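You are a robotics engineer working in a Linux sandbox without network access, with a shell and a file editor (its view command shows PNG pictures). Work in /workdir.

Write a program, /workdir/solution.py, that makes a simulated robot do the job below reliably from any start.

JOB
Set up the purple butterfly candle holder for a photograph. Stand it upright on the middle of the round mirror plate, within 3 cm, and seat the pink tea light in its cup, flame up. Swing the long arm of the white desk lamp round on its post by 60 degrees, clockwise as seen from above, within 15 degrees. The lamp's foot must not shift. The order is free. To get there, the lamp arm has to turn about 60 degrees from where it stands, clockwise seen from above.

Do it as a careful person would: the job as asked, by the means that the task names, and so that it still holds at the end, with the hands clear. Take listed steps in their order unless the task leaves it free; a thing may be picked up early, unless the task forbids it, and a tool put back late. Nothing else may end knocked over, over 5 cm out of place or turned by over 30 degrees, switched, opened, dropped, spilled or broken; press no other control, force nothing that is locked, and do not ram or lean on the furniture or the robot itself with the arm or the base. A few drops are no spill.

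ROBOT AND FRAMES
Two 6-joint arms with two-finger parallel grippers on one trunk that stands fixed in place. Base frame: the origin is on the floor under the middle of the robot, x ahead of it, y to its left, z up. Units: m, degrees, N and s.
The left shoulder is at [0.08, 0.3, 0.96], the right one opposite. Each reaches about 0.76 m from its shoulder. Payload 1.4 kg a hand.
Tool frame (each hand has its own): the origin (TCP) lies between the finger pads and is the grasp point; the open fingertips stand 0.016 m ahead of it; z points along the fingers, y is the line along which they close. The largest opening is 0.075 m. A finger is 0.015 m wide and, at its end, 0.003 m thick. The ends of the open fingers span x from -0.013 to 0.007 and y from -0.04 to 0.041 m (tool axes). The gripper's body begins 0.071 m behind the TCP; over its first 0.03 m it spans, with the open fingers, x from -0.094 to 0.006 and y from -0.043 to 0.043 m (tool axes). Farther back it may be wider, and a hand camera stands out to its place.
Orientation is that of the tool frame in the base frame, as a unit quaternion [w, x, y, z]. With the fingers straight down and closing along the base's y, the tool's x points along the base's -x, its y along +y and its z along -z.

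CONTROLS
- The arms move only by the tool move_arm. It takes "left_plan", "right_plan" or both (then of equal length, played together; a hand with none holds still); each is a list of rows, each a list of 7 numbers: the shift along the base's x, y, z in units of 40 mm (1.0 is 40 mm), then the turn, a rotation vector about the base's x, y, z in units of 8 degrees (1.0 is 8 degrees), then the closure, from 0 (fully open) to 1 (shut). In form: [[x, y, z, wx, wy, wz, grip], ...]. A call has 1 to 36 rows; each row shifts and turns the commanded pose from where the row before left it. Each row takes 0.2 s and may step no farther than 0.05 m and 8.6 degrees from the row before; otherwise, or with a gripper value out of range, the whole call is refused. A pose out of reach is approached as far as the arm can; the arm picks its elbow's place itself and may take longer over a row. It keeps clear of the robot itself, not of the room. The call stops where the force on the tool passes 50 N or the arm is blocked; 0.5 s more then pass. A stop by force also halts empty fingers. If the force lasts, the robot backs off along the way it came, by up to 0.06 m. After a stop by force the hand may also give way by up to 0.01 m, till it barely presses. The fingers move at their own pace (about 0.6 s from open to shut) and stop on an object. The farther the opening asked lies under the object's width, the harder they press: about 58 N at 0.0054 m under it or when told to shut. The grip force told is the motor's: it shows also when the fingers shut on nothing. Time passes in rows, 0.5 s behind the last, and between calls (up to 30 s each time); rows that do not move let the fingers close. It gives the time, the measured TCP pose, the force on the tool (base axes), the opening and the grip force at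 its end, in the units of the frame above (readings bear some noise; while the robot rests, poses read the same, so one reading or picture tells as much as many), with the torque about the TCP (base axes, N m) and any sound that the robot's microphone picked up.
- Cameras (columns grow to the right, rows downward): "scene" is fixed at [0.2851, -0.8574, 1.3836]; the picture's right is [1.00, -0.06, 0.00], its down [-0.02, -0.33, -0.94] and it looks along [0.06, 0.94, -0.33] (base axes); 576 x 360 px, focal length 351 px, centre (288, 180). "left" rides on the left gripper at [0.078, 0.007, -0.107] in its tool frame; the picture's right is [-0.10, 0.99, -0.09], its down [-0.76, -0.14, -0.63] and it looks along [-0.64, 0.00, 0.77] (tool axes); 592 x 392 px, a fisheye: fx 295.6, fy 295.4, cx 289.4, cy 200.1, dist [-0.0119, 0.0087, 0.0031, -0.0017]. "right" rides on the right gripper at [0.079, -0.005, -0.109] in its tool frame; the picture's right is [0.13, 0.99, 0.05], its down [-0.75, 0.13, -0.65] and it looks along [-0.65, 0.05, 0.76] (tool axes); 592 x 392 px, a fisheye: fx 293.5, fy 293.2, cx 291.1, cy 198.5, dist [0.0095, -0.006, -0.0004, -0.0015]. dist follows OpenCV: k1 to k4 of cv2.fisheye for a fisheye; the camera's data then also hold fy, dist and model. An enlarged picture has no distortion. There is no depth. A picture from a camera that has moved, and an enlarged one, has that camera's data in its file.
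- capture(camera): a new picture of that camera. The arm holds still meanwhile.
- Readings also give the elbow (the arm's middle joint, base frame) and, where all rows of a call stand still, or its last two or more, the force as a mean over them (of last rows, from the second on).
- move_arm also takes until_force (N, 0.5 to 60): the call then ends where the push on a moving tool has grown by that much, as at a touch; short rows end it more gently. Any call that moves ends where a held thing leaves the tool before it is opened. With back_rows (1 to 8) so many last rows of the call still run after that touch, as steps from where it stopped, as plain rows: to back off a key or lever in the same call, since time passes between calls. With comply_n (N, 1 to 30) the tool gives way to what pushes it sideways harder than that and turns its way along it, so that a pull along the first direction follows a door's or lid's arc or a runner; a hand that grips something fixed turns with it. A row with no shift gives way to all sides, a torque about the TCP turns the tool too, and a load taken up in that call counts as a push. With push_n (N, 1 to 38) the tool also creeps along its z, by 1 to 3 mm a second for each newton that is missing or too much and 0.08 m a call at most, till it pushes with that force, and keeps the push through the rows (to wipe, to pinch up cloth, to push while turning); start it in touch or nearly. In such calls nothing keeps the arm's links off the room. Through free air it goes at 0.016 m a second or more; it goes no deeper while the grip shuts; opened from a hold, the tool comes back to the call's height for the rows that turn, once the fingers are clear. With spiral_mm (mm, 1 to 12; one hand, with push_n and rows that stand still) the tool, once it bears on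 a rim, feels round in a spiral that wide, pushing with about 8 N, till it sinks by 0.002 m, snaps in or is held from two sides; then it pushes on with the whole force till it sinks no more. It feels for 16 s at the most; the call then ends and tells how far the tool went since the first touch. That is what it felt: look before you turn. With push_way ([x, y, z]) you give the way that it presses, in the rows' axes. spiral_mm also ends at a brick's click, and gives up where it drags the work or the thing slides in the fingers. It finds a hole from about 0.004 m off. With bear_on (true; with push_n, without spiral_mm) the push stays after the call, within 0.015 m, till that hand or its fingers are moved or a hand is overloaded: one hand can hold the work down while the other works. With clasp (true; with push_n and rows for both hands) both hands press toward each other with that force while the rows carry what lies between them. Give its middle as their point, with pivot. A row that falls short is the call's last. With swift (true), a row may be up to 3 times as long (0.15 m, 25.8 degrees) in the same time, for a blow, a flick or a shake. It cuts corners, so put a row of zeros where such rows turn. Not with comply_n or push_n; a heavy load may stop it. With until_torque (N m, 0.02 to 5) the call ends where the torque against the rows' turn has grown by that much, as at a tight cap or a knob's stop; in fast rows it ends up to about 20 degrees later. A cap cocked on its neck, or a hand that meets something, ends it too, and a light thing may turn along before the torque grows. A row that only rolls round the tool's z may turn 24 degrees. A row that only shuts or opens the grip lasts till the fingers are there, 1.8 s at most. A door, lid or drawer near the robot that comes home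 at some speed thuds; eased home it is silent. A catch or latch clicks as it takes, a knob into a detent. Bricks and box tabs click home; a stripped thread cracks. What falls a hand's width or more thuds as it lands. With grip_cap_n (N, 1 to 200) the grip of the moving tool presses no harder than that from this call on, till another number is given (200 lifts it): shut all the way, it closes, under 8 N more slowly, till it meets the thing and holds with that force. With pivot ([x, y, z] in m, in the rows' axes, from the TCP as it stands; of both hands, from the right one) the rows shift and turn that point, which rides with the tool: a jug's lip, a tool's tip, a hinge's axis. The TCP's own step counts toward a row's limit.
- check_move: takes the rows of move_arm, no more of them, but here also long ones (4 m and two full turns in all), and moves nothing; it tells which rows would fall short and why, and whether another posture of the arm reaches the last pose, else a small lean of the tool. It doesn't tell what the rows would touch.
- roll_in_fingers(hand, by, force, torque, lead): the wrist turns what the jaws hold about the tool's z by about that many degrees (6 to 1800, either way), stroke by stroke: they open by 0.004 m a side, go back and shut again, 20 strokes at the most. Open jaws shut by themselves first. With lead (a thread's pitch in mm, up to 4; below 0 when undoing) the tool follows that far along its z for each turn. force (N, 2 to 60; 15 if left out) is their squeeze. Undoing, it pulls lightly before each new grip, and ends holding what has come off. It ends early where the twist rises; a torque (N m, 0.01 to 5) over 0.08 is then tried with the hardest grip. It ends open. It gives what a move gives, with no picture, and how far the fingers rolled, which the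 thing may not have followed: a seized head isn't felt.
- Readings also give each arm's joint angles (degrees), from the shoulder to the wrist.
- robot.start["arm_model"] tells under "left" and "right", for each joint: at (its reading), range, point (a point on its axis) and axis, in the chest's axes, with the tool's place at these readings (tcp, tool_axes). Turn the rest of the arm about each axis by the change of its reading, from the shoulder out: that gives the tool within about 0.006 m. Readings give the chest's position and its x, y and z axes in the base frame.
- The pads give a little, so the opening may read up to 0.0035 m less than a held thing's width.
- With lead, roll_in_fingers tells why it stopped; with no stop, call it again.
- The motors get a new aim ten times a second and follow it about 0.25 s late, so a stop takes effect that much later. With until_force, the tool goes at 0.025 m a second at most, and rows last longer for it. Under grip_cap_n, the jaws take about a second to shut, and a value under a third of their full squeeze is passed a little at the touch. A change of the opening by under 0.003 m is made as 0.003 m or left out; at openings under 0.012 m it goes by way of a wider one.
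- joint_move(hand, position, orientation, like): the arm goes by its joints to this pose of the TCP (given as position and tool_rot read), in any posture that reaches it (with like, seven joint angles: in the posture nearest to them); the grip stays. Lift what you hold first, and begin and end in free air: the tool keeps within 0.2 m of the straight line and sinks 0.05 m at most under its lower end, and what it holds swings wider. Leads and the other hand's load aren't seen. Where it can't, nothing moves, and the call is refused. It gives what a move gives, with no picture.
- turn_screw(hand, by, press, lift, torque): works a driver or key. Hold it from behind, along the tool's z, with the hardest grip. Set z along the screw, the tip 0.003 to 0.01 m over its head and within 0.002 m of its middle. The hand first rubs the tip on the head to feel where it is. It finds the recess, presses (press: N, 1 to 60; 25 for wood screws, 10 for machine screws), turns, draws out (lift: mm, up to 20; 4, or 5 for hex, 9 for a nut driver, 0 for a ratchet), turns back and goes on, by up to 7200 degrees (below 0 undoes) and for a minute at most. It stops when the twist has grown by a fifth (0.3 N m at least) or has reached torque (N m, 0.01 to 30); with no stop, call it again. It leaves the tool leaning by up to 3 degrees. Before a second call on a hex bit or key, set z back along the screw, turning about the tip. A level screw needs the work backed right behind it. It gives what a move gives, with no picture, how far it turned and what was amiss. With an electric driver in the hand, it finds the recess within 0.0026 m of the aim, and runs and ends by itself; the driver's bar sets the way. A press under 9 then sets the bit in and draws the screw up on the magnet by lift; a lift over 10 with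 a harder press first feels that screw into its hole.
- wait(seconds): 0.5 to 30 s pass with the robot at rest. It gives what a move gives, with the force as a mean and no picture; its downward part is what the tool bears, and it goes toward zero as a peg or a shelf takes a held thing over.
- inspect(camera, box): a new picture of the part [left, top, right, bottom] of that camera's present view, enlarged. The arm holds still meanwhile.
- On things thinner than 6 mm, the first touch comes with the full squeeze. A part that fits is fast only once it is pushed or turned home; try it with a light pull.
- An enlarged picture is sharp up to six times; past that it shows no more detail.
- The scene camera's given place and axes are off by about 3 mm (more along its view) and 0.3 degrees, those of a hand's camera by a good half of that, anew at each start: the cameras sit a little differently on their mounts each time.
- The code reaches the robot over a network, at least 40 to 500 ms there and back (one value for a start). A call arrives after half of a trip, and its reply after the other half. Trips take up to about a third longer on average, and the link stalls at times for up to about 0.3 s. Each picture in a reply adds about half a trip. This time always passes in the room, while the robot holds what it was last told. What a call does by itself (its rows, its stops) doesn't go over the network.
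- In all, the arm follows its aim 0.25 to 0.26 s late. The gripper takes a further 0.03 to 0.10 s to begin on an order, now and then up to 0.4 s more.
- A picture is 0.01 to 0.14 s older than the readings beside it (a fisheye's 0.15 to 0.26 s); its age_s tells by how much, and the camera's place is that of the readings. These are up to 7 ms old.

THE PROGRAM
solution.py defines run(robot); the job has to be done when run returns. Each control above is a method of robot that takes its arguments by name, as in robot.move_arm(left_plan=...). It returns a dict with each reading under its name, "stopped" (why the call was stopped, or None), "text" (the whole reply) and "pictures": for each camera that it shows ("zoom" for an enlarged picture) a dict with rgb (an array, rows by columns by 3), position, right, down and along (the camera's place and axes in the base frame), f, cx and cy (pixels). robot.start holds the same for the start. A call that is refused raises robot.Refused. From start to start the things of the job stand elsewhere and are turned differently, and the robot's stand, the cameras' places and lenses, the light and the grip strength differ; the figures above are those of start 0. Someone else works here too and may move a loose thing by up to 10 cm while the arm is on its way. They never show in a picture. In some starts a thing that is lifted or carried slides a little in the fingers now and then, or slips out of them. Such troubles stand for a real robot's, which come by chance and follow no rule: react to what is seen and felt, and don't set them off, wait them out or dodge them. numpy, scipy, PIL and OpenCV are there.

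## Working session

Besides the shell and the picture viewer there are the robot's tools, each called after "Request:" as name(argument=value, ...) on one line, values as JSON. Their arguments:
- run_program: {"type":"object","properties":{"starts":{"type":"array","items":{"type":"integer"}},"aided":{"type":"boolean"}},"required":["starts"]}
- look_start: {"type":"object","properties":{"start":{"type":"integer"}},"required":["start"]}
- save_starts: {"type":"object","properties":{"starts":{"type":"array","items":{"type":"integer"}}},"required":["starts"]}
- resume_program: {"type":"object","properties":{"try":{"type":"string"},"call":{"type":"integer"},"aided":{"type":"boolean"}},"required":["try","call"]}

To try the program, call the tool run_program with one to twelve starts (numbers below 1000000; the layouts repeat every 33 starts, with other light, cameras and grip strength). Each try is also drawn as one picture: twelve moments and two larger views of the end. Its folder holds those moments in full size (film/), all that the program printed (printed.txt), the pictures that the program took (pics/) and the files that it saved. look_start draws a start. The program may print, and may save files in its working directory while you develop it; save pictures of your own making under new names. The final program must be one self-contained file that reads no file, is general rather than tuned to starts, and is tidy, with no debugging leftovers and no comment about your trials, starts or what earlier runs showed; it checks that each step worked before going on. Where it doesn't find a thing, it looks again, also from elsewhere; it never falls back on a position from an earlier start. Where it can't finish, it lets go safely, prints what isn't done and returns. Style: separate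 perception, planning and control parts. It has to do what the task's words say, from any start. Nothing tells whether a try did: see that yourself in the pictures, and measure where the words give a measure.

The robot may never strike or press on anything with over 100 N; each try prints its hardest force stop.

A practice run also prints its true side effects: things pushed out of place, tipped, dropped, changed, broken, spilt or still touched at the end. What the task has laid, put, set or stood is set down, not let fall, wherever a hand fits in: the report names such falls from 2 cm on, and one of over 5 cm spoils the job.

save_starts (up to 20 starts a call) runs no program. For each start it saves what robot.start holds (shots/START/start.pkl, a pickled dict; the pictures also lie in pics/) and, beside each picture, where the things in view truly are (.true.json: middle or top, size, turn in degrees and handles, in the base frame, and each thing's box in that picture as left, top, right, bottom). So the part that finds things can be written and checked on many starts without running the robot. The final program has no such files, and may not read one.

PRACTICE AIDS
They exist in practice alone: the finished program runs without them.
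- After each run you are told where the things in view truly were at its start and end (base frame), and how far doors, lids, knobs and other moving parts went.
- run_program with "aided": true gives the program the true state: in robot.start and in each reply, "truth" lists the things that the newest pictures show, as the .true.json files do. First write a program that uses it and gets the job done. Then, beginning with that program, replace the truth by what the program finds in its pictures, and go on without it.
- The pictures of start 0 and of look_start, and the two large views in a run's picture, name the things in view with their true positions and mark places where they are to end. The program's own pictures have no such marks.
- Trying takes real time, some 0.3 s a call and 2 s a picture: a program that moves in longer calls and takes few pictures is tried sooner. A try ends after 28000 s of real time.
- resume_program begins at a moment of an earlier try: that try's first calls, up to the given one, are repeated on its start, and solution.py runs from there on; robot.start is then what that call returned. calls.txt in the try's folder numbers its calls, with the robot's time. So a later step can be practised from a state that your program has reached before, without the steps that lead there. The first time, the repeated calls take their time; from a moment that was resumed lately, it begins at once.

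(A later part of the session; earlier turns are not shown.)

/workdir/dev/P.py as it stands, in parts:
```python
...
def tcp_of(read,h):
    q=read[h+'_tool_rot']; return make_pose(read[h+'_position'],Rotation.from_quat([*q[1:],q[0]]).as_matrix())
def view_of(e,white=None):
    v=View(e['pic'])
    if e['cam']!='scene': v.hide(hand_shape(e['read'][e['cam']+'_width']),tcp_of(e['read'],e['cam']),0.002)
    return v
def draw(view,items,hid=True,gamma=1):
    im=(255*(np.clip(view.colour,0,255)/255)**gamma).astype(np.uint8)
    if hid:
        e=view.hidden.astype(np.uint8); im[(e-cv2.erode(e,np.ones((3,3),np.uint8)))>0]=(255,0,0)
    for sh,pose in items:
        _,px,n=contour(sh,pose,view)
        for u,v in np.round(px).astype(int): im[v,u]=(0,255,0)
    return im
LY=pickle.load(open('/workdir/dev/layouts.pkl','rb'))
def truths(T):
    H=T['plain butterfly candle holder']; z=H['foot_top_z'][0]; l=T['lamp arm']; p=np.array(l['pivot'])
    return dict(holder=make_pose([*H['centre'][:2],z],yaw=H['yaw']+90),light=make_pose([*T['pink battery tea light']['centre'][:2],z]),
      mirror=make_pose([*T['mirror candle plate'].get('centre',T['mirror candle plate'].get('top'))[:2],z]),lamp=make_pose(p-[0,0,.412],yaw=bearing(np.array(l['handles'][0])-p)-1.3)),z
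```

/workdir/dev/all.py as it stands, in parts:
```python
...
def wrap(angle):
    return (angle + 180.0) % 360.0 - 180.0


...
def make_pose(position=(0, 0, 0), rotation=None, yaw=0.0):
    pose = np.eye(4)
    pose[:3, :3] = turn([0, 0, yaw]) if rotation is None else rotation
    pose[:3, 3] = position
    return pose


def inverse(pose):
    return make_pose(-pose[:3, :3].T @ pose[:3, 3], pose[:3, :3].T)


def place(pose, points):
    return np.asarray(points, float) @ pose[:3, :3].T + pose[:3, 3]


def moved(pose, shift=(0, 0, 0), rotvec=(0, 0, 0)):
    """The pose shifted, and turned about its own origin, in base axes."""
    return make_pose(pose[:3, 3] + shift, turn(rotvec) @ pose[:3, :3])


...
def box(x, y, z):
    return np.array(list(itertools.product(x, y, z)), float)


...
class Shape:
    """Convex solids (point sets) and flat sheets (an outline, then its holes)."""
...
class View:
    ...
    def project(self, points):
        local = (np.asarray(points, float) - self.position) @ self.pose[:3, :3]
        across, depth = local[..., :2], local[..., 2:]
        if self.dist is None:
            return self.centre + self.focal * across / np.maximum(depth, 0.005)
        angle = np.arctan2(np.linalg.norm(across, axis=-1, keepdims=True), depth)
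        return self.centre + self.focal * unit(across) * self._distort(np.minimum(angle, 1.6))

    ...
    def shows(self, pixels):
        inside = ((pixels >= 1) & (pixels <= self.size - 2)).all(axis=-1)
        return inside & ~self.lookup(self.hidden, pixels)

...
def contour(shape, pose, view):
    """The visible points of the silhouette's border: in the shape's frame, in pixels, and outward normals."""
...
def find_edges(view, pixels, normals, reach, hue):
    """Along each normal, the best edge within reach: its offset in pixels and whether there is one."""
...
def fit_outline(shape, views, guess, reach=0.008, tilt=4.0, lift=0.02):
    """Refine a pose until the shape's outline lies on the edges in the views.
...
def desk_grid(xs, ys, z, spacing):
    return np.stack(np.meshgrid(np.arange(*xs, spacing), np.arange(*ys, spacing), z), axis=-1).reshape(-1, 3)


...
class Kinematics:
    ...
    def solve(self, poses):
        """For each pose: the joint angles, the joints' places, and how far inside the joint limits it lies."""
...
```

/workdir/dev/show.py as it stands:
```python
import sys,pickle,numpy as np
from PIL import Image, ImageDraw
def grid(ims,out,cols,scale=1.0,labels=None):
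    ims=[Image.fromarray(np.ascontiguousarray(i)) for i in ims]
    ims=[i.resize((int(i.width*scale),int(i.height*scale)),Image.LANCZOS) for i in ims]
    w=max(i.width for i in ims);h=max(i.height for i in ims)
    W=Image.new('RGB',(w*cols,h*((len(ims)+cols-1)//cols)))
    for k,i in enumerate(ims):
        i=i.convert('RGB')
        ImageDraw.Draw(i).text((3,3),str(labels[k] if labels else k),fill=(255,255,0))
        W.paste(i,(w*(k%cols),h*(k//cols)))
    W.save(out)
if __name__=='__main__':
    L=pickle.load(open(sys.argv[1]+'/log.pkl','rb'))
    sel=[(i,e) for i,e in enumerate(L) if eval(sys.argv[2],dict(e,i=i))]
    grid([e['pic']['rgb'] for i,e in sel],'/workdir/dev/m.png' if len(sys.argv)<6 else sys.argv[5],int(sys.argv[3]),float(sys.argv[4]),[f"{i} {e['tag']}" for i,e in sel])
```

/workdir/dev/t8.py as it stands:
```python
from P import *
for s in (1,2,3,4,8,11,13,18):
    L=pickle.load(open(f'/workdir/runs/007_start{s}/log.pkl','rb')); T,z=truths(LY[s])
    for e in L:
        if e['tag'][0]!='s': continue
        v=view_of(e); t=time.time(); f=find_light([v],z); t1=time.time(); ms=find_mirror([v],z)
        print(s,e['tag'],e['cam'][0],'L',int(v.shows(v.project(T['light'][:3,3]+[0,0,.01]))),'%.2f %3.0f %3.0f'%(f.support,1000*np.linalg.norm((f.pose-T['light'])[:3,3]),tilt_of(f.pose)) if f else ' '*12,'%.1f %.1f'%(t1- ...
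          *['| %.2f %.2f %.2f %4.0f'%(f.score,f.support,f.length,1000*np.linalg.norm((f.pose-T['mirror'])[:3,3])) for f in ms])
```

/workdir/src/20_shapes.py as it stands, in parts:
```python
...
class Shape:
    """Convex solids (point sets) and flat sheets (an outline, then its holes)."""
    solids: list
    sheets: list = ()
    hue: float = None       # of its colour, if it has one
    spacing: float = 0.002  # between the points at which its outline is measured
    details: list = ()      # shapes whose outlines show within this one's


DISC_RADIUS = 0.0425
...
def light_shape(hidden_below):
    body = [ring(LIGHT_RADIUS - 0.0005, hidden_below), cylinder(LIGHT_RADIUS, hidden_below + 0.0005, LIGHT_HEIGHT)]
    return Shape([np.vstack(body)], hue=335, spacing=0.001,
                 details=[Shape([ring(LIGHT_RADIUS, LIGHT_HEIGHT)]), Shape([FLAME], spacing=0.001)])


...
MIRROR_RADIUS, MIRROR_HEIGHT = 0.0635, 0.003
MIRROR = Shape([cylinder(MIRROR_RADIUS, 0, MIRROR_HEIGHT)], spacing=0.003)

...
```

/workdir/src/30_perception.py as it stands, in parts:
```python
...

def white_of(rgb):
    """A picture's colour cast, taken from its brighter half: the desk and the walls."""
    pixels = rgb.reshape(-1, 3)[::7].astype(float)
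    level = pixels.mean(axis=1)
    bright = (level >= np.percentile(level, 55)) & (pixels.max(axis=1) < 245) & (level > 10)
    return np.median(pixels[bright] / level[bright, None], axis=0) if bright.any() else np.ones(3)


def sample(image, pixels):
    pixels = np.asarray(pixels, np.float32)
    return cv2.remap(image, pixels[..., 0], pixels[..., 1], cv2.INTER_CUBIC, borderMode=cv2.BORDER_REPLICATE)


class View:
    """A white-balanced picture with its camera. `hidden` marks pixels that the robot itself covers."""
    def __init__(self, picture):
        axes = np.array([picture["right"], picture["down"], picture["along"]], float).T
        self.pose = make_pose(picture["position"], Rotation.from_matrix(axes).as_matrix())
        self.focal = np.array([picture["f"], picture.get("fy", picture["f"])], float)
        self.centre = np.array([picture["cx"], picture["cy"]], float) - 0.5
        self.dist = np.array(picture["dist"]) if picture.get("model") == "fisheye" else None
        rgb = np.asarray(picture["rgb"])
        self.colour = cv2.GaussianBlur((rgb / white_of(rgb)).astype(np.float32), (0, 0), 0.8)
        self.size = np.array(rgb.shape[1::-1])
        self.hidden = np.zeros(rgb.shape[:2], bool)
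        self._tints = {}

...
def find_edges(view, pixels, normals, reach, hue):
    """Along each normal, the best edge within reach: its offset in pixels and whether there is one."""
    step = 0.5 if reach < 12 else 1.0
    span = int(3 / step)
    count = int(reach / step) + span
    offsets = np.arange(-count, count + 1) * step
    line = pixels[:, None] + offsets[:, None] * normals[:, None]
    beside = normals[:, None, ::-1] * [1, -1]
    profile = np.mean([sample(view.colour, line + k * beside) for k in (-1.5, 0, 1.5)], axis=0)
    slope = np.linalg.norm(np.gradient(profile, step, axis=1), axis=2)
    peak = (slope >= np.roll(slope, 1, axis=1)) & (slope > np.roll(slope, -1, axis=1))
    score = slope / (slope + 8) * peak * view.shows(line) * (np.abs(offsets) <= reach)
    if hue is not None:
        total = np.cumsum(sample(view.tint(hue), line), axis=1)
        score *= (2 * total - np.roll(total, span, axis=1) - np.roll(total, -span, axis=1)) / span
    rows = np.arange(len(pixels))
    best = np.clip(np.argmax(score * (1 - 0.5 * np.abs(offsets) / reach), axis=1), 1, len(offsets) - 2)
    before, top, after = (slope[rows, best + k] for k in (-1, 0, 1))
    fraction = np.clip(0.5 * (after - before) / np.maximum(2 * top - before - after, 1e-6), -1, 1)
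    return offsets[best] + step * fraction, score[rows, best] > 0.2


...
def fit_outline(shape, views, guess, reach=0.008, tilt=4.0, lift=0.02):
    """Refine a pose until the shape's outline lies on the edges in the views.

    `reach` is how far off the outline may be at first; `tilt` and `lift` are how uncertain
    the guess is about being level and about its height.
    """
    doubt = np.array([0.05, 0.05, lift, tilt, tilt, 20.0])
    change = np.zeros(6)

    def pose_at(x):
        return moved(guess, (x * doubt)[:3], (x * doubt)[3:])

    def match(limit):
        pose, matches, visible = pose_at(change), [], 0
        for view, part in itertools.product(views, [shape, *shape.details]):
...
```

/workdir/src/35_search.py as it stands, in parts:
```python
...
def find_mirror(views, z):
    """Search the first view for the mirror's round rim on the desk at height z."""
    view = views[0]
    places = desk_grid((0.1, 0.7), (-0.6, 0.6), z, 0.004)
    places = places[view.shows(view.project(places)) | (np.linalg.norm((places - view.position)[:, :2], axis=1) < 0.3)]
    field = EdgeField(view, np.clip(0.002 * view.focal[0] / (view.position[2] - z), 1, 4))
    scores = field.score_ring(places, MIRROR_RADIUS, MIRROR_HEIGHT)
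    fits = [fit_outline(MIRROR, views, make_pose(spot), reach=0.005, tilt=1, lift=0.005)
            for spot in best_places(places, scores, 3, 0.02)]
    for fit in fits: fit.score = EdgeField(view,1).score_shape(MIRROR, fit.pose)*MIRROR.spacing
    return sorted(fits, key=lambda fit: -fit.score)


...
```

View /workdir/dev/m.png

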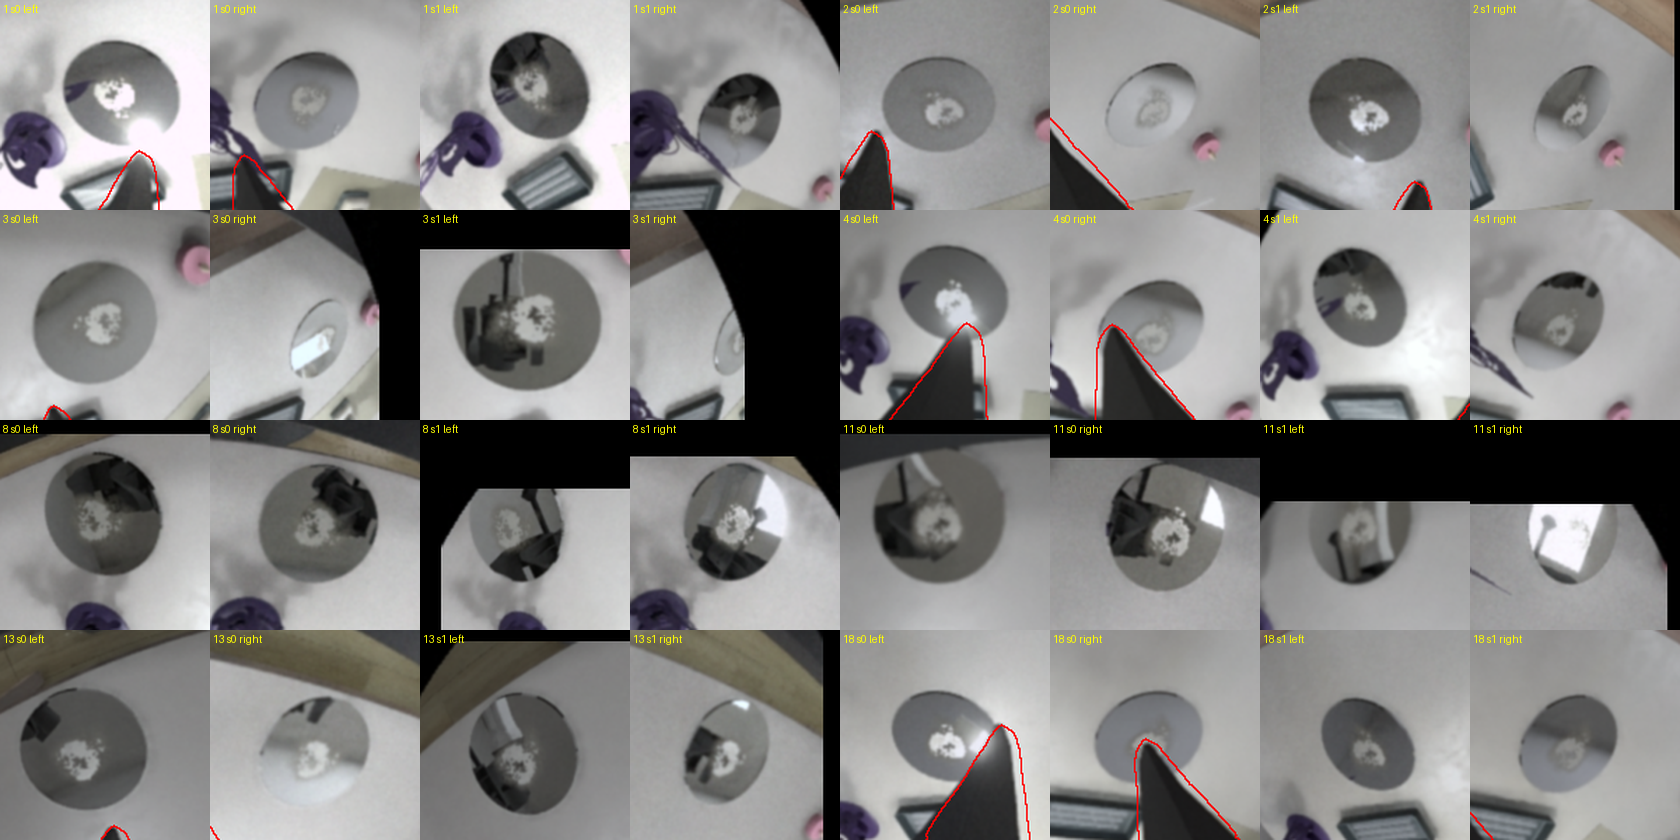

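```bash
cd /workdir && python - <<'E'
s=open('src/30_perception.py').read()
s=s.replace("""    profile = np.mean([sample(view.colour, line + k * beside) for k in (-1.5, 0, 1.5)], axis=0)
    slope = np.linalg.norm(np.gradient(profile, step, axis=1), axis=2)
    peak = (slope >= np.roll(slope, 1, axis=1)) & (slope > np.roll(slope, -1, axis=1))
""","""    profiles = [sample(view.colour, line + k * beside) for k in (-1.5, 0, 1.5)]
    slope = np.linalg.norm(np.gradient(np.mean(profiles, axis=0), step, axis=1), axis=2)
    askew = np.linalg.norm(profiles[2] - profiles[0], axis=2) / 3
    peak = (slope >= np.roll(slope, 1, axis=1)) & (slope > np.roll(slope, -1, axis=1)) & (slope > 2.5 * askew)
""")
open('src/30_perception.py','w').write(s)
s=open('src/35_search.py').read()
s=s.replace("reach=0.005, tilt=1, lift=0.005)","reach=0.008, tilt=3, lift=0.01)")
open('src/35_search.py','w').write(s)
E
cd dev; python - <<'E'
from P import *
for s in (1,2,3,4,8,11,13,18):
    L=pickle.load(open(f'/workdir/runs/007_start{s}/log.pkl','rb'))
    for e in L[:2]:
        v=View(e['pic']); rgb=e['pic']['rgb']; uv=np.argwhere(rgb.max(2)==0)[:,::-1]; r=np.linalg.norm(uv-v.centre,axis=1); print(rgb[:5,:5].max(),np.percentile(r,[.1,1,5]).round(),v.focal[0].round(),end='; ')
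E
python t8.py | cut -c1-100
```

```text
5 [180. 306. 308.] 278.0; 2 [299. 300. 301.] 278.0; 8 [153. 306. 308.] 265.0; 3 [155. 300. 335.] 292.0; 2 [168. 319. 320.] 284.0; 7 [133. 308. 309.] 285.0; 2 [296. 297. 299.] 267.0; 2 [317. 318. 318.] 279.0; 2 [130. 167. 330.] 288.0; 5 [155. 301. 302.] 255.0; 3 [327. 328. 329.] 301.0; 7 [141. 150. 332.] 299.0; 2 [313. 314. 315.] 280.0; 3 [316. 331. 331.] 302.0; 4 [149. 324. 325.] 294.0; 1 [124. 323. 323.] 281.0; 1 s0 l L 1 0.72  12   5 0.1 0.7 M 1.0 | 0.24 0.29 0.12   23 | 0.15 0.43 0.17  690 | 0.14 0.20 0.08  
1 s0 r L 1 0.63  32   3 0.1 0.6 M 1.0 | 0.37 0.98 0.39   10 | 0.17 0.43 0.17   36 | 0.16 0.37 0.15  
1 s0 s L 1 0.73   9   2 0.1 0.3 M 1.0 | 0.29 0.89 0.36    8 | 0.29 0.90 0.36   12 | 0.21 0.60 0.24  
1 s1 l L 1 0.78  13   4 0.1 0.6 M 1.0 | 0.26 0.54 0.22   26 | 0.24 0.58 0.23  386 | 0.22 0.41 0.17  
1 s1 r L 1 0.62  47   3 0.1 0.7 M 1.0 | 0.34 0.87 0.35   22 | 0.34 0.86 0.35   24 | 0.18 0.41 0.17  
2 s0 l L 0 0.77  16   2 0.1 0.5 M 1.0 | 0.37 1.00 0.40    9 | 0.14 0.47 0.19  410 | 0.06 0.31 0.12  
2 s0 r L 1 0.66  25   1 0.1 0.5 M 1.0 | 0.30 0.93 0.38    6 | 0.20 0.50 0.20  342 | 0.20 0.32 0.13  
2 s0 s L 1              0.1 0.3 M 1.0 | 0.31 0.91 0.37   18 | 0.31 0.91 0.37   16 | 0.19 0.46 0.18  
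2 s1 l L 1 0.75   8   2 0.1 0.6 M 1.0 | 0.36 0.96 0.39   10 | 0.16 0.40 0.16  210 | 0.15 0.31 0.13  
2 s1 r L 1 0.70  21   3 0.1 0.5 M 1.0 | 0.30 0.91 0.37    6 | 0.14 0.48 0.19  255 | 0.10 0.30 0.11  
3 s0 l L 1 0.63  16   2 0.1 0.6 M 1.0 | 0.39 0.97 0.39   13 | 0.16 0.34 0.14  285 | 0.15 0.40 0.16  
3 s0 r L 1              0.1 0.6 M 1.0 | 0.28 0.86 0.35   52 | 0.21 0.48 0.19  320 | 0.19 0.49 0.20  
3 s0 s L 1              0.1 0.4 M 1.0 | 0.25 0.84 0.34    7 | 0.25 0.81 0.32    3 | 0.17 0.50 0.20  
3 s1 l L 0 0.87  12   3 0.1 0.6 M 0.8 | 0.36 0.85 0.32    6 | 0.20 0.52 0.21  248 | 0.17 0.45 0.18  
3 s1 r L 0              0.0 0.5 M 0.6 | 0.20 0.60 0.24  302 | 0.19 0.36 0.14  325 | 0.11 0.23 0.09  
4 s0 l L 1 0.72  20   3 0.1 0.5 M 0.8 | 0.33 0.15 0.05   26 | 0.19 0.38 0.15  321 | 0.18 0.38 0.15  
4 s0 r L 1 0.66  36   3 0.1 0.6 M 0.8 | 0.28 1.00 0.29   19 | 0.17 0.28 0.11  207 | 0.12 0.27 0.11  
4 s0 s L 1 0.64  12   1 0.0 0.3 M 1.0 | 0.33 0.92 0.37    4 | 0.32 0.87 0.35    5 | 0.10 0.37 0.15  
4 s1 l L 1 0.77  21   3 0.1 0.4 M 1.0 | 0.39 0.93 0.38   21 | 0.25 0.49 0.20  410 | 0.18 0.47 0.19  
4 s1 r L 1              0.1 0.5 M 1.0 | 0.37 0.84 0.34   21 | 0.19 0.30 0.12   37 | 0.19 0.59 0.24  
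8 s0 l L 1 0.83  11   3 0.1 0.5 M 1.0 | 0.38 0.97 0.39   12 | 0.21 0.52 0.21  769 | 0.11 0.22 0.09  
8 s0 r L 1 0.64  10   4 0.1 0.5 M 1.0 | 0.37 0.99 0.40    3 | 0.17 0.54 0.22  625 | 0.17 0.43 0.17  
8 s0 s L 1 0.65  11   2 0.0 0.3 M 1.0 | 0.24 0.44 0.18  139 | 0.22 0.56 0.23  350 | 0.22 0.42 0.17  
8 s1 l L 0              0.0 0.4 M 0.7 | 0.24 0.93 0.26   20 | 0.20 0.42 0.17  474 | 0.16 0.34 0.14  
8 s1 r L 1              0.0 0.5 M 1.0 | 0.35 0.91 0.37    4 | 0.19 0.37 0.15  214 | 0.15 0.34 0.14  
11 s0 l L 1 0.86   7   3 0.2 0.6 M 1.0 | 0.36 0.84 0.34   13 | 0.19 0.37 0.15  272 | 0.17 0.30 0.12 
11 s0 r L 1 0.67  17   2 0.1 0.5 M 1.0 | 0.34 0.81 0.32   12 | 0.22 0.46 0.18  364 | 0.17 0.45 0.14 
11 s0 s L 1 0.63   2   2 0.1 0.3 M 1.0 | 0.33 0.96 0.39    3 | 0.32 0.90 0.36    3 | 0.31 0.90 0.36 
11 s1 l L 0              0.1 0.4 M 0.6 | 0.23 1.00 0.24   15 | 0.22 0.58 0.23  587 | 0.20 0.44 0.18 
11 s1 r L 0              0.0 0.5 M 0.6 | 0.21 0.65 0.16    1 | 0.14 0.42 0.14  270 | 0.12 0.37 0.15 
13 s0 l L 1 0.83  28   4 0.1 0.6 M 1.0 | 0.39 0.99 0.40   30 | 0.19 0.51 0.20  437 | 0.17 0.54 0.22 
13 s0 r L 1 0.66  35   2 0.1 0.5 M 1.0 | 0.24 0.74 0.30   21 | 0.17 0.49 0.18  474 | 0.14 0.47 0.14 
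13 s0 s L 1 0.77   8   4 0.1 0.3 M 1.0 | 0.27 0.85 0.34   10 | 0.22 0.69 0.28  337 | 0.17 0.43 0.17 
13 s1 l L 1 0.82  18   2 0.1 0.5 M 1.0 | 0.36 0.93 0.38   25 | 0.18 0.54 0.22  424 | 0.15 0.42 0.17 
13 s1 r L 0 0.74  43   1 0.1 0.5 M 1.0 | 0.35 0.79 0.32   22 | 0.19 0.40 0.16  236 | 0.15 0.39 0.13 
18 s0 l L 1 0.76  10   2 0.1 0.5 M 0.7 | 0.27 0.97 0.28    6 | 0.19 0.27 0.11  239 | 0.18 0.42 0.17 
18 s0 r L 1 0.67  23   3 0.1 0.5 M 0.8 | 0.33 1.00 0.34   11 | 0.27 0.42 0.17  244 | 0.18 0.34 0.14 
18 s0 s L 1 0.75  30   2 0.0 0.3 M 1.0 | 0.35 0.94 0.38   24 | 0.35 0.95 0.38   23 | 0.35 0.94 0.38 
18 s1 l L 1 0.81   4   3 0.1 0.5 M 1.0 | 0.39 0.99 0.40   16 | 0.19 0.32 0.13  257 | 0.15 0.29 0.12 
18 s1 r L 1 0.64  34   3 0.1 0.5 M 1.0 | 0.38 0.99 0.40   14 | 0.20 0.41 0.17  297 | 0.17 0.39 0.16 
```

```bash
cd /workdir && python - <<'E'
s=open('src/20_shapes.py').read()
s=s.replace("""    details: list = ()      # shapes whose outlines show within this one's
""","""    details: list = ()      # shapes whose outlines show within this one's
    round: bool = False     # it looks the same however it is turned about z
""").replace("hue=335, spacing=0.001,","hue=335, spacing=0.001, round=True,").replace("MIRROR_HEIGHT)], spacing=0.003)","MIRROR_HEIGHT)], spacing=0.003, round=True)")
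open('src/20_shapes.py','w').write(s)
s=open('src/30_perception.py').read()
s=s.replace("tilt, tilt, 20.0])","tilt, tilt, 0.0 if shape.round else 20.0])")
s=s.replace("        return moved(guess, (x * doubt)[:3], (x * doubt)[3:])","        return moved(guess, (x * doubt)[:3], guess[:3, :3] @ (x * doubt)[3:])")
s=s.replace("""        self.hidden = np.zeros(rgb.shape[:2], bool)
""","""        off_centre = np.hypot(*(np.indices(rgb.shape[:2]) - self.centre[::-1, None, None]))
        self.hidden = (off_centre > FISHEYE_CIRCLE * self.focal[0]) & (self.dist is not None)
""").replace("""

def white_of(""","""
FISHEYE_CIRCLE = 1.07  # in focal lengths; the picture is black beyond it


def white_of(""",1)
open('src/30_perception.py','w').write(s)
E
cd dev; python t8.py | cut -c1-90; python t5.py | grep -v '^19'
```

```text
1 s0 l L 1 0.75  19   5 0.1 0.6 M 1.0 | 0.34 0.88 0.35   22 | 0.17 0.39 0.16  115 | 0.15 0
1 s0 r L 1 0.63  31   3 0.1 0.5 M 1.0 | 0.37 1.00 0.40   11 | 0.19 0.31 0.13   32 | 0.17 0
1 s0 s L 1 0.72  21   2 0.0 0.3 M 1.0 | 0.28 0.90 0.36   13 | 0.27 0.67 0.27   19 | 0.21 0
1 s1 l L 1 0.77  16   4 0.1 0.5 M 1.0 | 0.33 0.81 0.33   25 | 0.24 0.57 0.23  388 | 0.20 0
1 s1 r L 1 0.61  42   3 0.1 0.5 M 1.0 | 0.34 0.89 0.36   21 | 0.26 0.65 0.26   48 | 0.20 0
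2 s0 l L 0 0.79  16   1 0.1 0.5 M 1.0 | 0.37 1.00 0.40   10 | 0.14 0.43 0.17  410 | 0.06 0
2 s0 r L 1 0.68  25   1 0.1 0.5 M 1.0 | 0.30 0.93 0.37    8 | 0.26 0.51 0.20  375 | 0.20 0
2 s0 s L 1              0.0 0.3 M 1.0 | 0.31 0.92 0.37   22 | 0.31 0.92 0.37   21 | 0.19 0
2 s1 l L 1 0.76  14   2 0.1 0.4 M 1.0 | 0.36 0.96 0.39   13 | 0.18 0.30 0.12  184 | 0.17 0
2 s1 r L 1 0.70  28   3 0.1 0.5 M 1.0 | 0.30 0.93 0.38   19 | 0.15 0.47 0.19  271 | 0.10 0
3 s0 l L 1 0.64  19   2 0.1 0.5 M 1.0 | 0.39 1.00 0.40   15 | 0.16 0.42 0.17  547 | 0.16 0
3 s0 r L 1              0.1 0.5 M 1.0 | 0.30 0.87 0.35   42 | 0.22 0.51 0.21  339 | 0.19 0
3 s0 s L 1              0.0 0.2 M 1.0 | 0.25 0.85 0.34   36 | 0.25 0.83 0.33   14 | 0.17 0
3 s1 l L 0 0.86  13   3 0.0 0.4 M 0.8 | 0.38 1.00 0.39   11 | 0.20 0.52 0.21  245 | 0.17 0
3 s1 r L 0              0.0 0.5 M 0.4 | 0.20 0.65 0.26  301 | 0.20 0.37 0.15  329 | 0.11 0
4 s0 l L 1 0.73  24   3 0.1 0.4 M 0.8 | 0.34 0.97 0.35   22 | 0.19 0.38 0.15  320 | 0.19 0
4 s0 r L 1 0.64  42   4 0.1 0.5 M 0.8 | 0.27 1.00 0.29   19 | 0.17 0.42 0.17  215 | 0.12 0
4 s0 s L 1 0.62  48   1 0.0 0.2 M 1.0 | 0.33 0.93 0.38   18 | 0.31 0.84 0.34   11 | 0.10 0
4 s1 l L 1 0.79  22   3 0.1 0.4 M 1.0 | 0.39 0.98 0.39   22 | 0.28 0.51 0.21  420 | 0.19 0
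4 s1 r L 1              0.1 0.5 M 1.0 | 0.37 1.00 0.40   23 | 0.21 0.45 0.18   37 | 0.19 0
8 s0 l L 1 0.83  11   3 0.1 0.5 M 1.0 | 0.38 0.96 0.38   12 | 0.21 0.46 0.18  752 | 0.19 0
8 s0 r L 1 0.64  10   4 0.1 0.5 M 1.0 | 0.38 1.00 0.40    3 | 0.17 0.58 0.23  651 | 0.17 0
8 s0 s L 1 0.63  46   1 0.1 0.3 M 1.0 | 0.24 0.50 0.20  109 | 0.22 0.55 0.22  347 | 0.22 0
8 s1 l L 0              0.0 0.4 M 0.6 | 0.20 0.43 0.17  476 | 0.19 0.93 0.20   17 | 0.16 0
8 s1 r L 0              0.0 0.6 M 0.9 | 0.30 0.94 0.31    2 | 0.19 0.39 0.16  214 | 0.16 0
11 s0 l L 1 0.86   7   3 0.1 0.5 M 1.0 | 0.36 0.90 0.36   15 | 0.19 0.38 0.15  272 | 0.16 
11 s0 r L 1 0.68  17   2 0.1 0.5 M 1.0 | 0.35 0.82 0.33   12 | 0.22 0.51 0.21  366 | 0.17 
11 s0 s L 1 0.68  31   1 0.1 0.3 M 1.0 | 0.33 0.97 0.39   30 | 0.30 0.88 0.35    8 | 0.26 
11 s1 l L 0              0.1 0.5 M 0.6 | 0.24 0.41 0.17  374 | 0.23 1.00 0.24   16 | 0.22 
11 s1 r L 0              0.0 0.5 M 0.6 | 0.20 0.97 0.23   10 | 0.15 0.42 0.14  273 | 0.14 
13 s0 l L 1 0.82  28   4 0.1 0.5 M 1.0 | 0.39 0.99 0.40   30 | 0.19 0.48 0.19  438 | 0.17 
13 s0 r L 1 0.66  34   2 0.1 0.5 M 1.0 | 0.24 0.78 0.31   21 | 0.19 0.51 0.14  412 | 0.15 
13 s0 s L 1 0.82  45   2 0.1 0.4 M 1.0 | 0.28 0.84 0.34    7 | 0.22 0.69 0.28  336 | 0.17 
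13 s1 l L 1 0.83  20   2 0.1 0.5 M 1.0 | 0.36 0.90 0.36   25 | 0.19 0.51 0.21  427 | 0.15 
13 s1 r L 0 0.73  49   1 0.1 0.5 M 1.0 | 0.35 0.91 0.37   27 | 0.19 0.37 0.15  237 | 0.15 
18 s0 l L 1 0.78  14   1 0.2 0.6 M 0.7 | 0.27 0.95 0.28    8 | 0.19 0.48 0.19  214 | 0.18 
18 s0 r L 1 0.67  36   3 0.1 0.6 M 0.8 | 0.32 1.00 0.34   11 | 0.26 0.54 0.22  260 | 0.18 
18 s0 s L 1 0.76  59   1 0.1 0.3 M 1.0 | 0.35 0.96 0.38   55 | 0.35 0.96 0.38   51 | 0.35 
18 s1 l L 1 0.81  12   2 0.1 0.5 M 1.0 | 0.39 0.99 0.40   17 | 0.20 0.51 0.20  277 | 0.15 
18 s1 r L 1 0.66  39   3 0.1 0.4 M 1.0 | 0.38 1.00 0.40   16 | 0.20 0.44 0.18  290 | 0.17 
[290 323]
21 16 0.01 0.85 [0.39  0.335 0.765] [0.004 0.038 0.999] [0.933 1.116 1.275]
21 16 0.5 0.85 [0.389 0.337 0.766] [0.007 0.041 0.999] [1.869 2.287 1.494]
21 16 1 0.77 [0.389 0.337 0.766] [-0.013  0.074  0.997] [2.093 1.896 0.942]
21 16 1.5 0.79 [0.388 0.338 0.767] [-0.018  0.086  0.996] [2.791 2.534 0.623]
21 16.5 0.01 0.86 [0.391 0.333 0.763] [0.006 0.039 0.999] [0.471 0.392 1.256]
21 16.5 0.5 0.86 [0.39  0.334 0.764] [0.007 0.038 0.999] [0.723 0.779 1.093]
21 16.5 1 0.83 [0.388 0.339 0.767] [0.003 0.04  0.999] [3.019 3.382 1.149]
21 16.5 1.5 0.77 [0.389 0.338 0.767] [-0.012  0.074  0.997] [2.929 2.452 0.71 ]
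21 17 0.01 0.85 [0.392 0.331 0.761] [0.006 0.042 0.999] [1.073 1.215 1.795]
21 17 0.5 0.85 [0.391 0.333 0.763] [0.005 0.039 0.999] [0.494 0.405 1.242]
21 17 1 0.85 [0.389 0.336 0.765] [0.007 0.039 0.999] [1.799 1.704 0.934]
21 17 1.5 0.85 [0.388 0.339 0.767] [0.007 0.034 0.999] [2.808 2.988 0.709]
21 17.5 0.01 0.78 [0.393 0.329 0.76 ] [0.016 0.058 0.998] [1.35  1.139 1.41 ]
21 17.5 0.5 0.85 [0.392 0.331 0.761] [0.004 0.041 0.999] [1.034 1.218 1.848]
21 17.5 1 0.86 [0.391 0.334 0.763] [0.006 0.039 0.999] [0.545 0.495 1.534]
21 17.5 1.5 0.85 [0.39  0.336 0.764] [0.009 0.035 0.999] [1.315 1.166 1.169]
[303 283]
```

```bash
cd /workdir/dev && cat > t10.py <<'E'
from P import *
from scipy.spatial import cKDTree
def build(p,w=.075):
    zt,f0,b0,t0,f1,b1,t1,f2,b2,t2=np.array(p)/1000
    lv=[(zt,f0,b0,t0),(0,f1,b1,t1),(-.02,f2,b2,t2)]
    sec=lambda s,z,f,b,t: box((f,b),(s*w/2,s*(w/2+t)),(z,))
    return Shape([np.vstack([sec(s,*a),sec(s,*b)]) for s in(1,-1) for a,b in zip(lv,lv[1:])],spacing=.001,round=True)
p0=np.array([16,4,-4,3,5,-16,6,5.5,-36,11.]); p=p0.copy()
sets=[]
for s in range(33):
    st=pickle.load(open(f'/workdir/shots/{s}/start.pkl','rb'))
    for h in('left','right'): sets.append((View(st['pictures'][h]),tcp_of(st,h)))
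for it in range(5):
    sh=build(p); A=np.eye(len(p))/9; b=(p-p0)/9; D=[]; F=[]
    for v,tcp in sets:
        f=fit_outline(sh,[v],tcp,.006,0,.05); d=(inverse(tcp)@f.pose)[:3,3]*1000; D.append([*d,f.support]); F.append(f)
        _,px,n=contour(sh,f.pose,v); off,ok=find_edges(v,px,n,4,None); e=(px+off[:,None]*n)[ok]
        def res(x):
            _,px,n=contour(build(x[:-3]),tcp@make_pose(x[-3:]/1000),v); i=cKDTree(px).query(e)[1]; return ((e-px[i])*n[i]).sum(1)
        x=np.r_[p,d]; r=res(x); J=np.clip(np.stack([(res(x+.2*k)-r)/.2 for k in np.eye(len(x))],1),-3,3); W=.3/(1+(r/.7)**2)
        H=(J.T*W)@J; g=(J.T*W)@r; H[-3:,-3:]+=np.eye(3)/3; g[-3:]+=d/3
        K=H[:-3,-3:]@np.linalg.inv(H[-3:,-3:]); A+=H[:-3,:-3]-K@H[-3:,:-3]; b+=g[:-3]-K@g[-3:]
    D=np.array(D); print(p.round(1),'mean',D.mean(0),'sd',D.std(0),D[:,3].min())
    if it<4: p=p-np.linalg.solve(A,b)
ims=[]
for (v,tcp),f in list(zip(sets,F))[:12]:
    c=v.project(tcp[:3,3]).astype(int); ims.append(draw(v,[(sh,f.pose)])[c[1]-50:c[1]+90,c[0]-140:c[0]+140])
grid(ims,'m.png',3,2)
E
python t10.py
```

```text
[ 16.    4.   -4.    3.    5.  -16.    6.    5.5 -36.   11. ] mean [ 0.401 -0.112 -0.522  0.615] sd [1.569 1.047 1.932 0.042] 0.4707792207792208
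[ 15.6   5.6  -4.2   3.    5.4 -16.6   6.    5.9 -34.5  10.8] mean [ 0.058 -0.121 -0.753  0.643] sd [1.579 1.052 1.923 0.041] 0.5065359477124183
[ 15.6   5.9  -4.6   3.    5.5 -17.1   5.9   6.  -32.8  10.7] mean [-0.005 -0.12  -0.897  0.652] sd [1.575 1.057 1.944 0.042] 0.5197368421052632
[ 15.6   6.1  -4.8   3.    5.7 -17.7   5.7   6.  -32.1  10.6] mean [ 0.044 -0.121 -1.036  0.656] sd [1.574 1.061 1.94  0.043] 0.5264900662251656
[ 15.5   6.1  -4.6   2.9   5.8 -17.7   5.7   6.  -31.6  10.7] mean [-0.012 -0.119 -0.925  0.657] sd [1.576 1.063 1.946 0.041] 0.5254237288135594
```

View /workdir/dev/m.png

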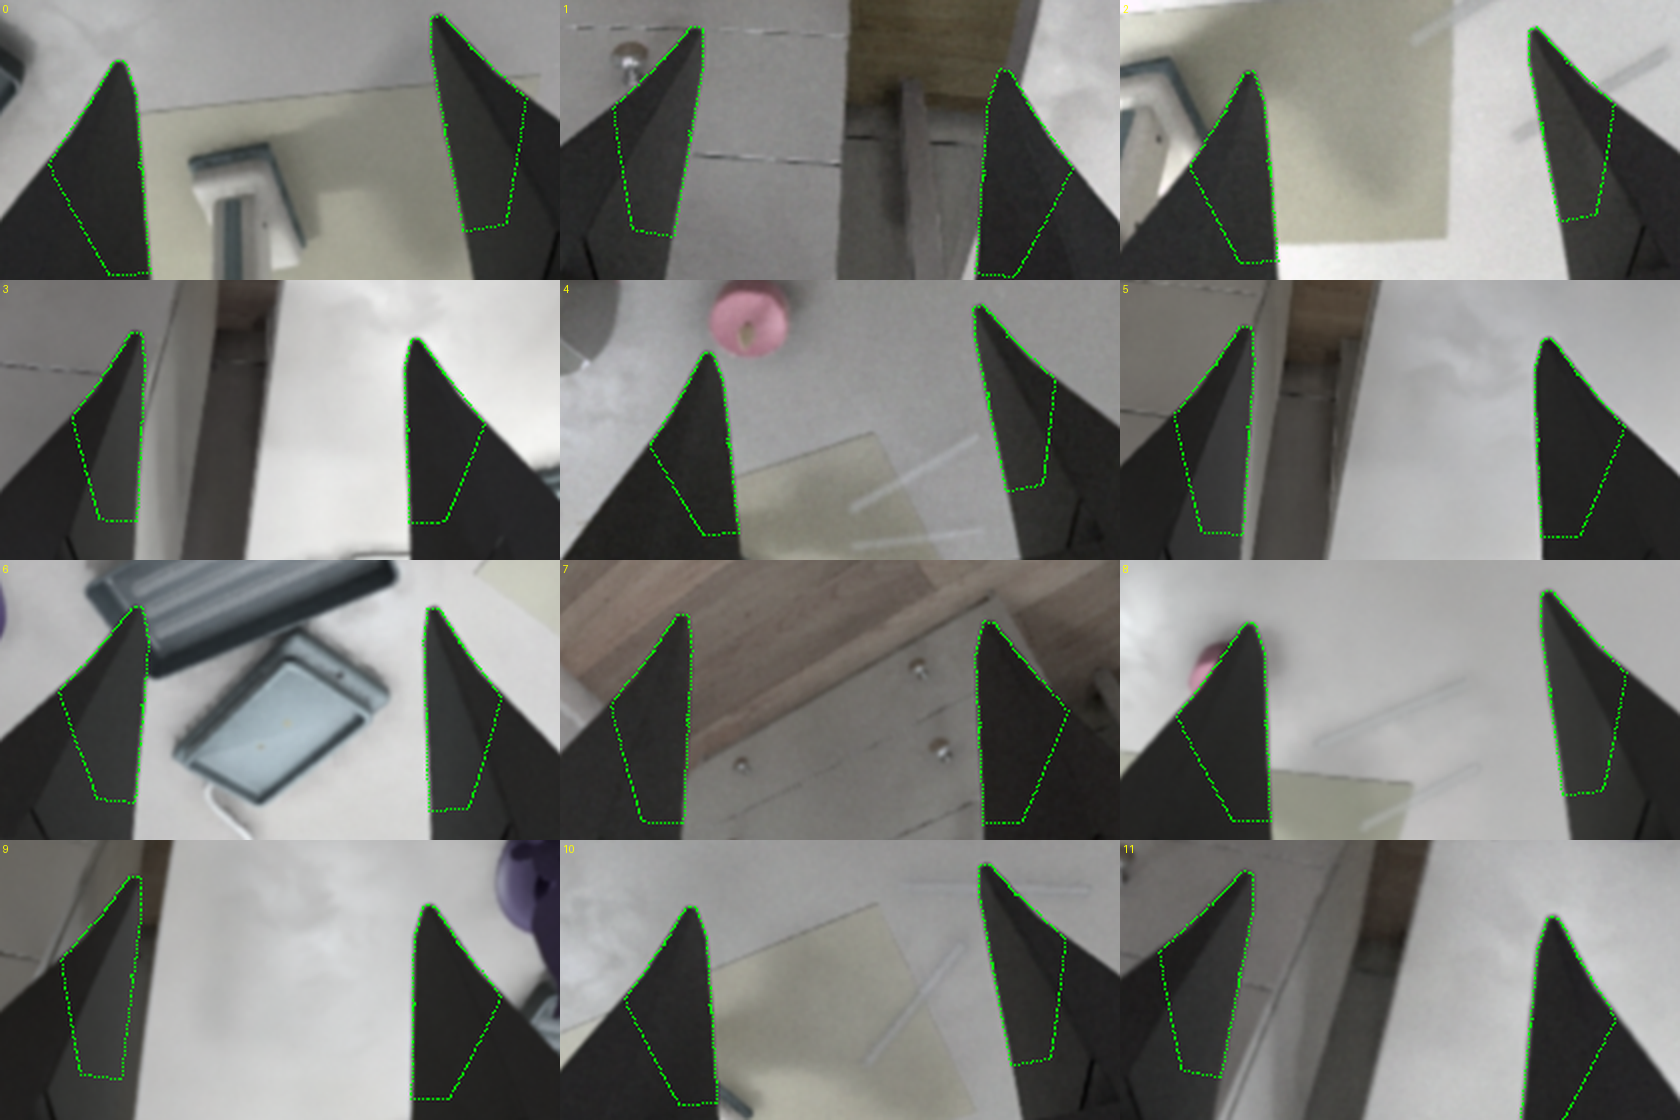

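```bash
cd /workdir/dev && cat > t11.py <<'E'
from P import *
ims=[];lab=[]
for s in (1,2,3,4,8,11,13,18):
    L=pickle.load(open(f'/workdir/runs/007_start{s}/log.pkl','rb')); T,z=truths(LY[s])
    g=desk_grid((.15,.85),(-.3,.7),z,.004).reshape(250,175,3)
    for e in L:
        if e['tag']!='s0': continue
        v=view_of(e); px=v.project(g); im=np.clip(sample(cv2.GaussianBlur(v.colour,(0,0),1.),px),0,255)*v.shows(px)[...,None]
        h,sa,va=cv2.split(cv2.cvtColor(im.astype(np.float32),cv2.COLOR_RGB2HSV)); m=((abs(h-57)<22)&(sa>.045)&(sa<.25)&(va>70)).astype(np.uint8)
        im=im.astype(np.uint8); im[(m-cv2.erode(m,np.ones((3,3))))>0]=(255,0,0)
        ims.append(im[::-1]); lab.append(f"{s} {e['cam']}")
grid(ims,'m.png',9,1.1,lab)
for s in range(0,33,3):
    T=LY[s]; m=T['silicone glue mat']; gn=T['cordless glue gun']; M=make_pose(m['centre'],yaw=m['yaw'])
    print(s,place(inverse(M),gn['centre']),wrap(gn['yaw']-m['yaw']),place(inverse(M),T['pink battery tea light']['centre']),place(inverse(M),truths(T)[0]['mirror'][:3,3]),place(inverse(M),truths(T)[0]['holder'][:3,3]),place(inverse(M),T['glue stick tray']['centre']))
E
python t11.py
```

```text
0 [0.036 0.007 0.065] 97.0 [-0.022 -0.357  0.018] [ 0.22  -0.282 -0.001] [ 0.376 -0.316 -0.001] [ 0.204 -0.119  0.008]
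3 [0.035 0.009 0.065] 98.0 [-0.072 -0.204  0.018] [ 0.04  -0.239 -0.001] [ 0.288 -0.323 -0.001] [ 0.18  -0.187  0.008]
6 [0.036 0.008 0.065] 97.0 [-0.086 -0.193  0.018] [ 0.128 -0.298 -0.001] [ 0.385 -0.407 -0.001] [ 0.229 -0.183  0.009]
9 [0.036 0.008 0.065] 98.0 [ 0.136 -0.236  0.018] [ 0.3   -0.237 -0.001] [ 0.511 -0.158 -0.001] [ 0.298 -0.009  0.009]
12 [0.035 0.008 0.065] 98.0 [-0.097 -0.266  0.018] [ 0.044 -0.391 -0.001] [ 0.261 -0.454 -0.001] [ 0.096 -0.216  0.008]
15 [0.035 0.008 0.065] 97.0 [-0.065 -0.16   0.018] [ 0.262 -0.231 -0.001] [ 0.438 -0.19  -0.001] [ 0.21  -0.136  0.009]Traceback (most recent call last):
  File "/workdir/dev/t11.py", line 14, in <module>
    T=LY[s]; m=T['silicone glue mat']; gn=T['cordless glue gun']; M=make_pose(m['centre'],yaw=m['yaw'])
               ~^^^^^^^^^^^^^^^^^^^^^
KeyError: 'silicone glue mat'
```

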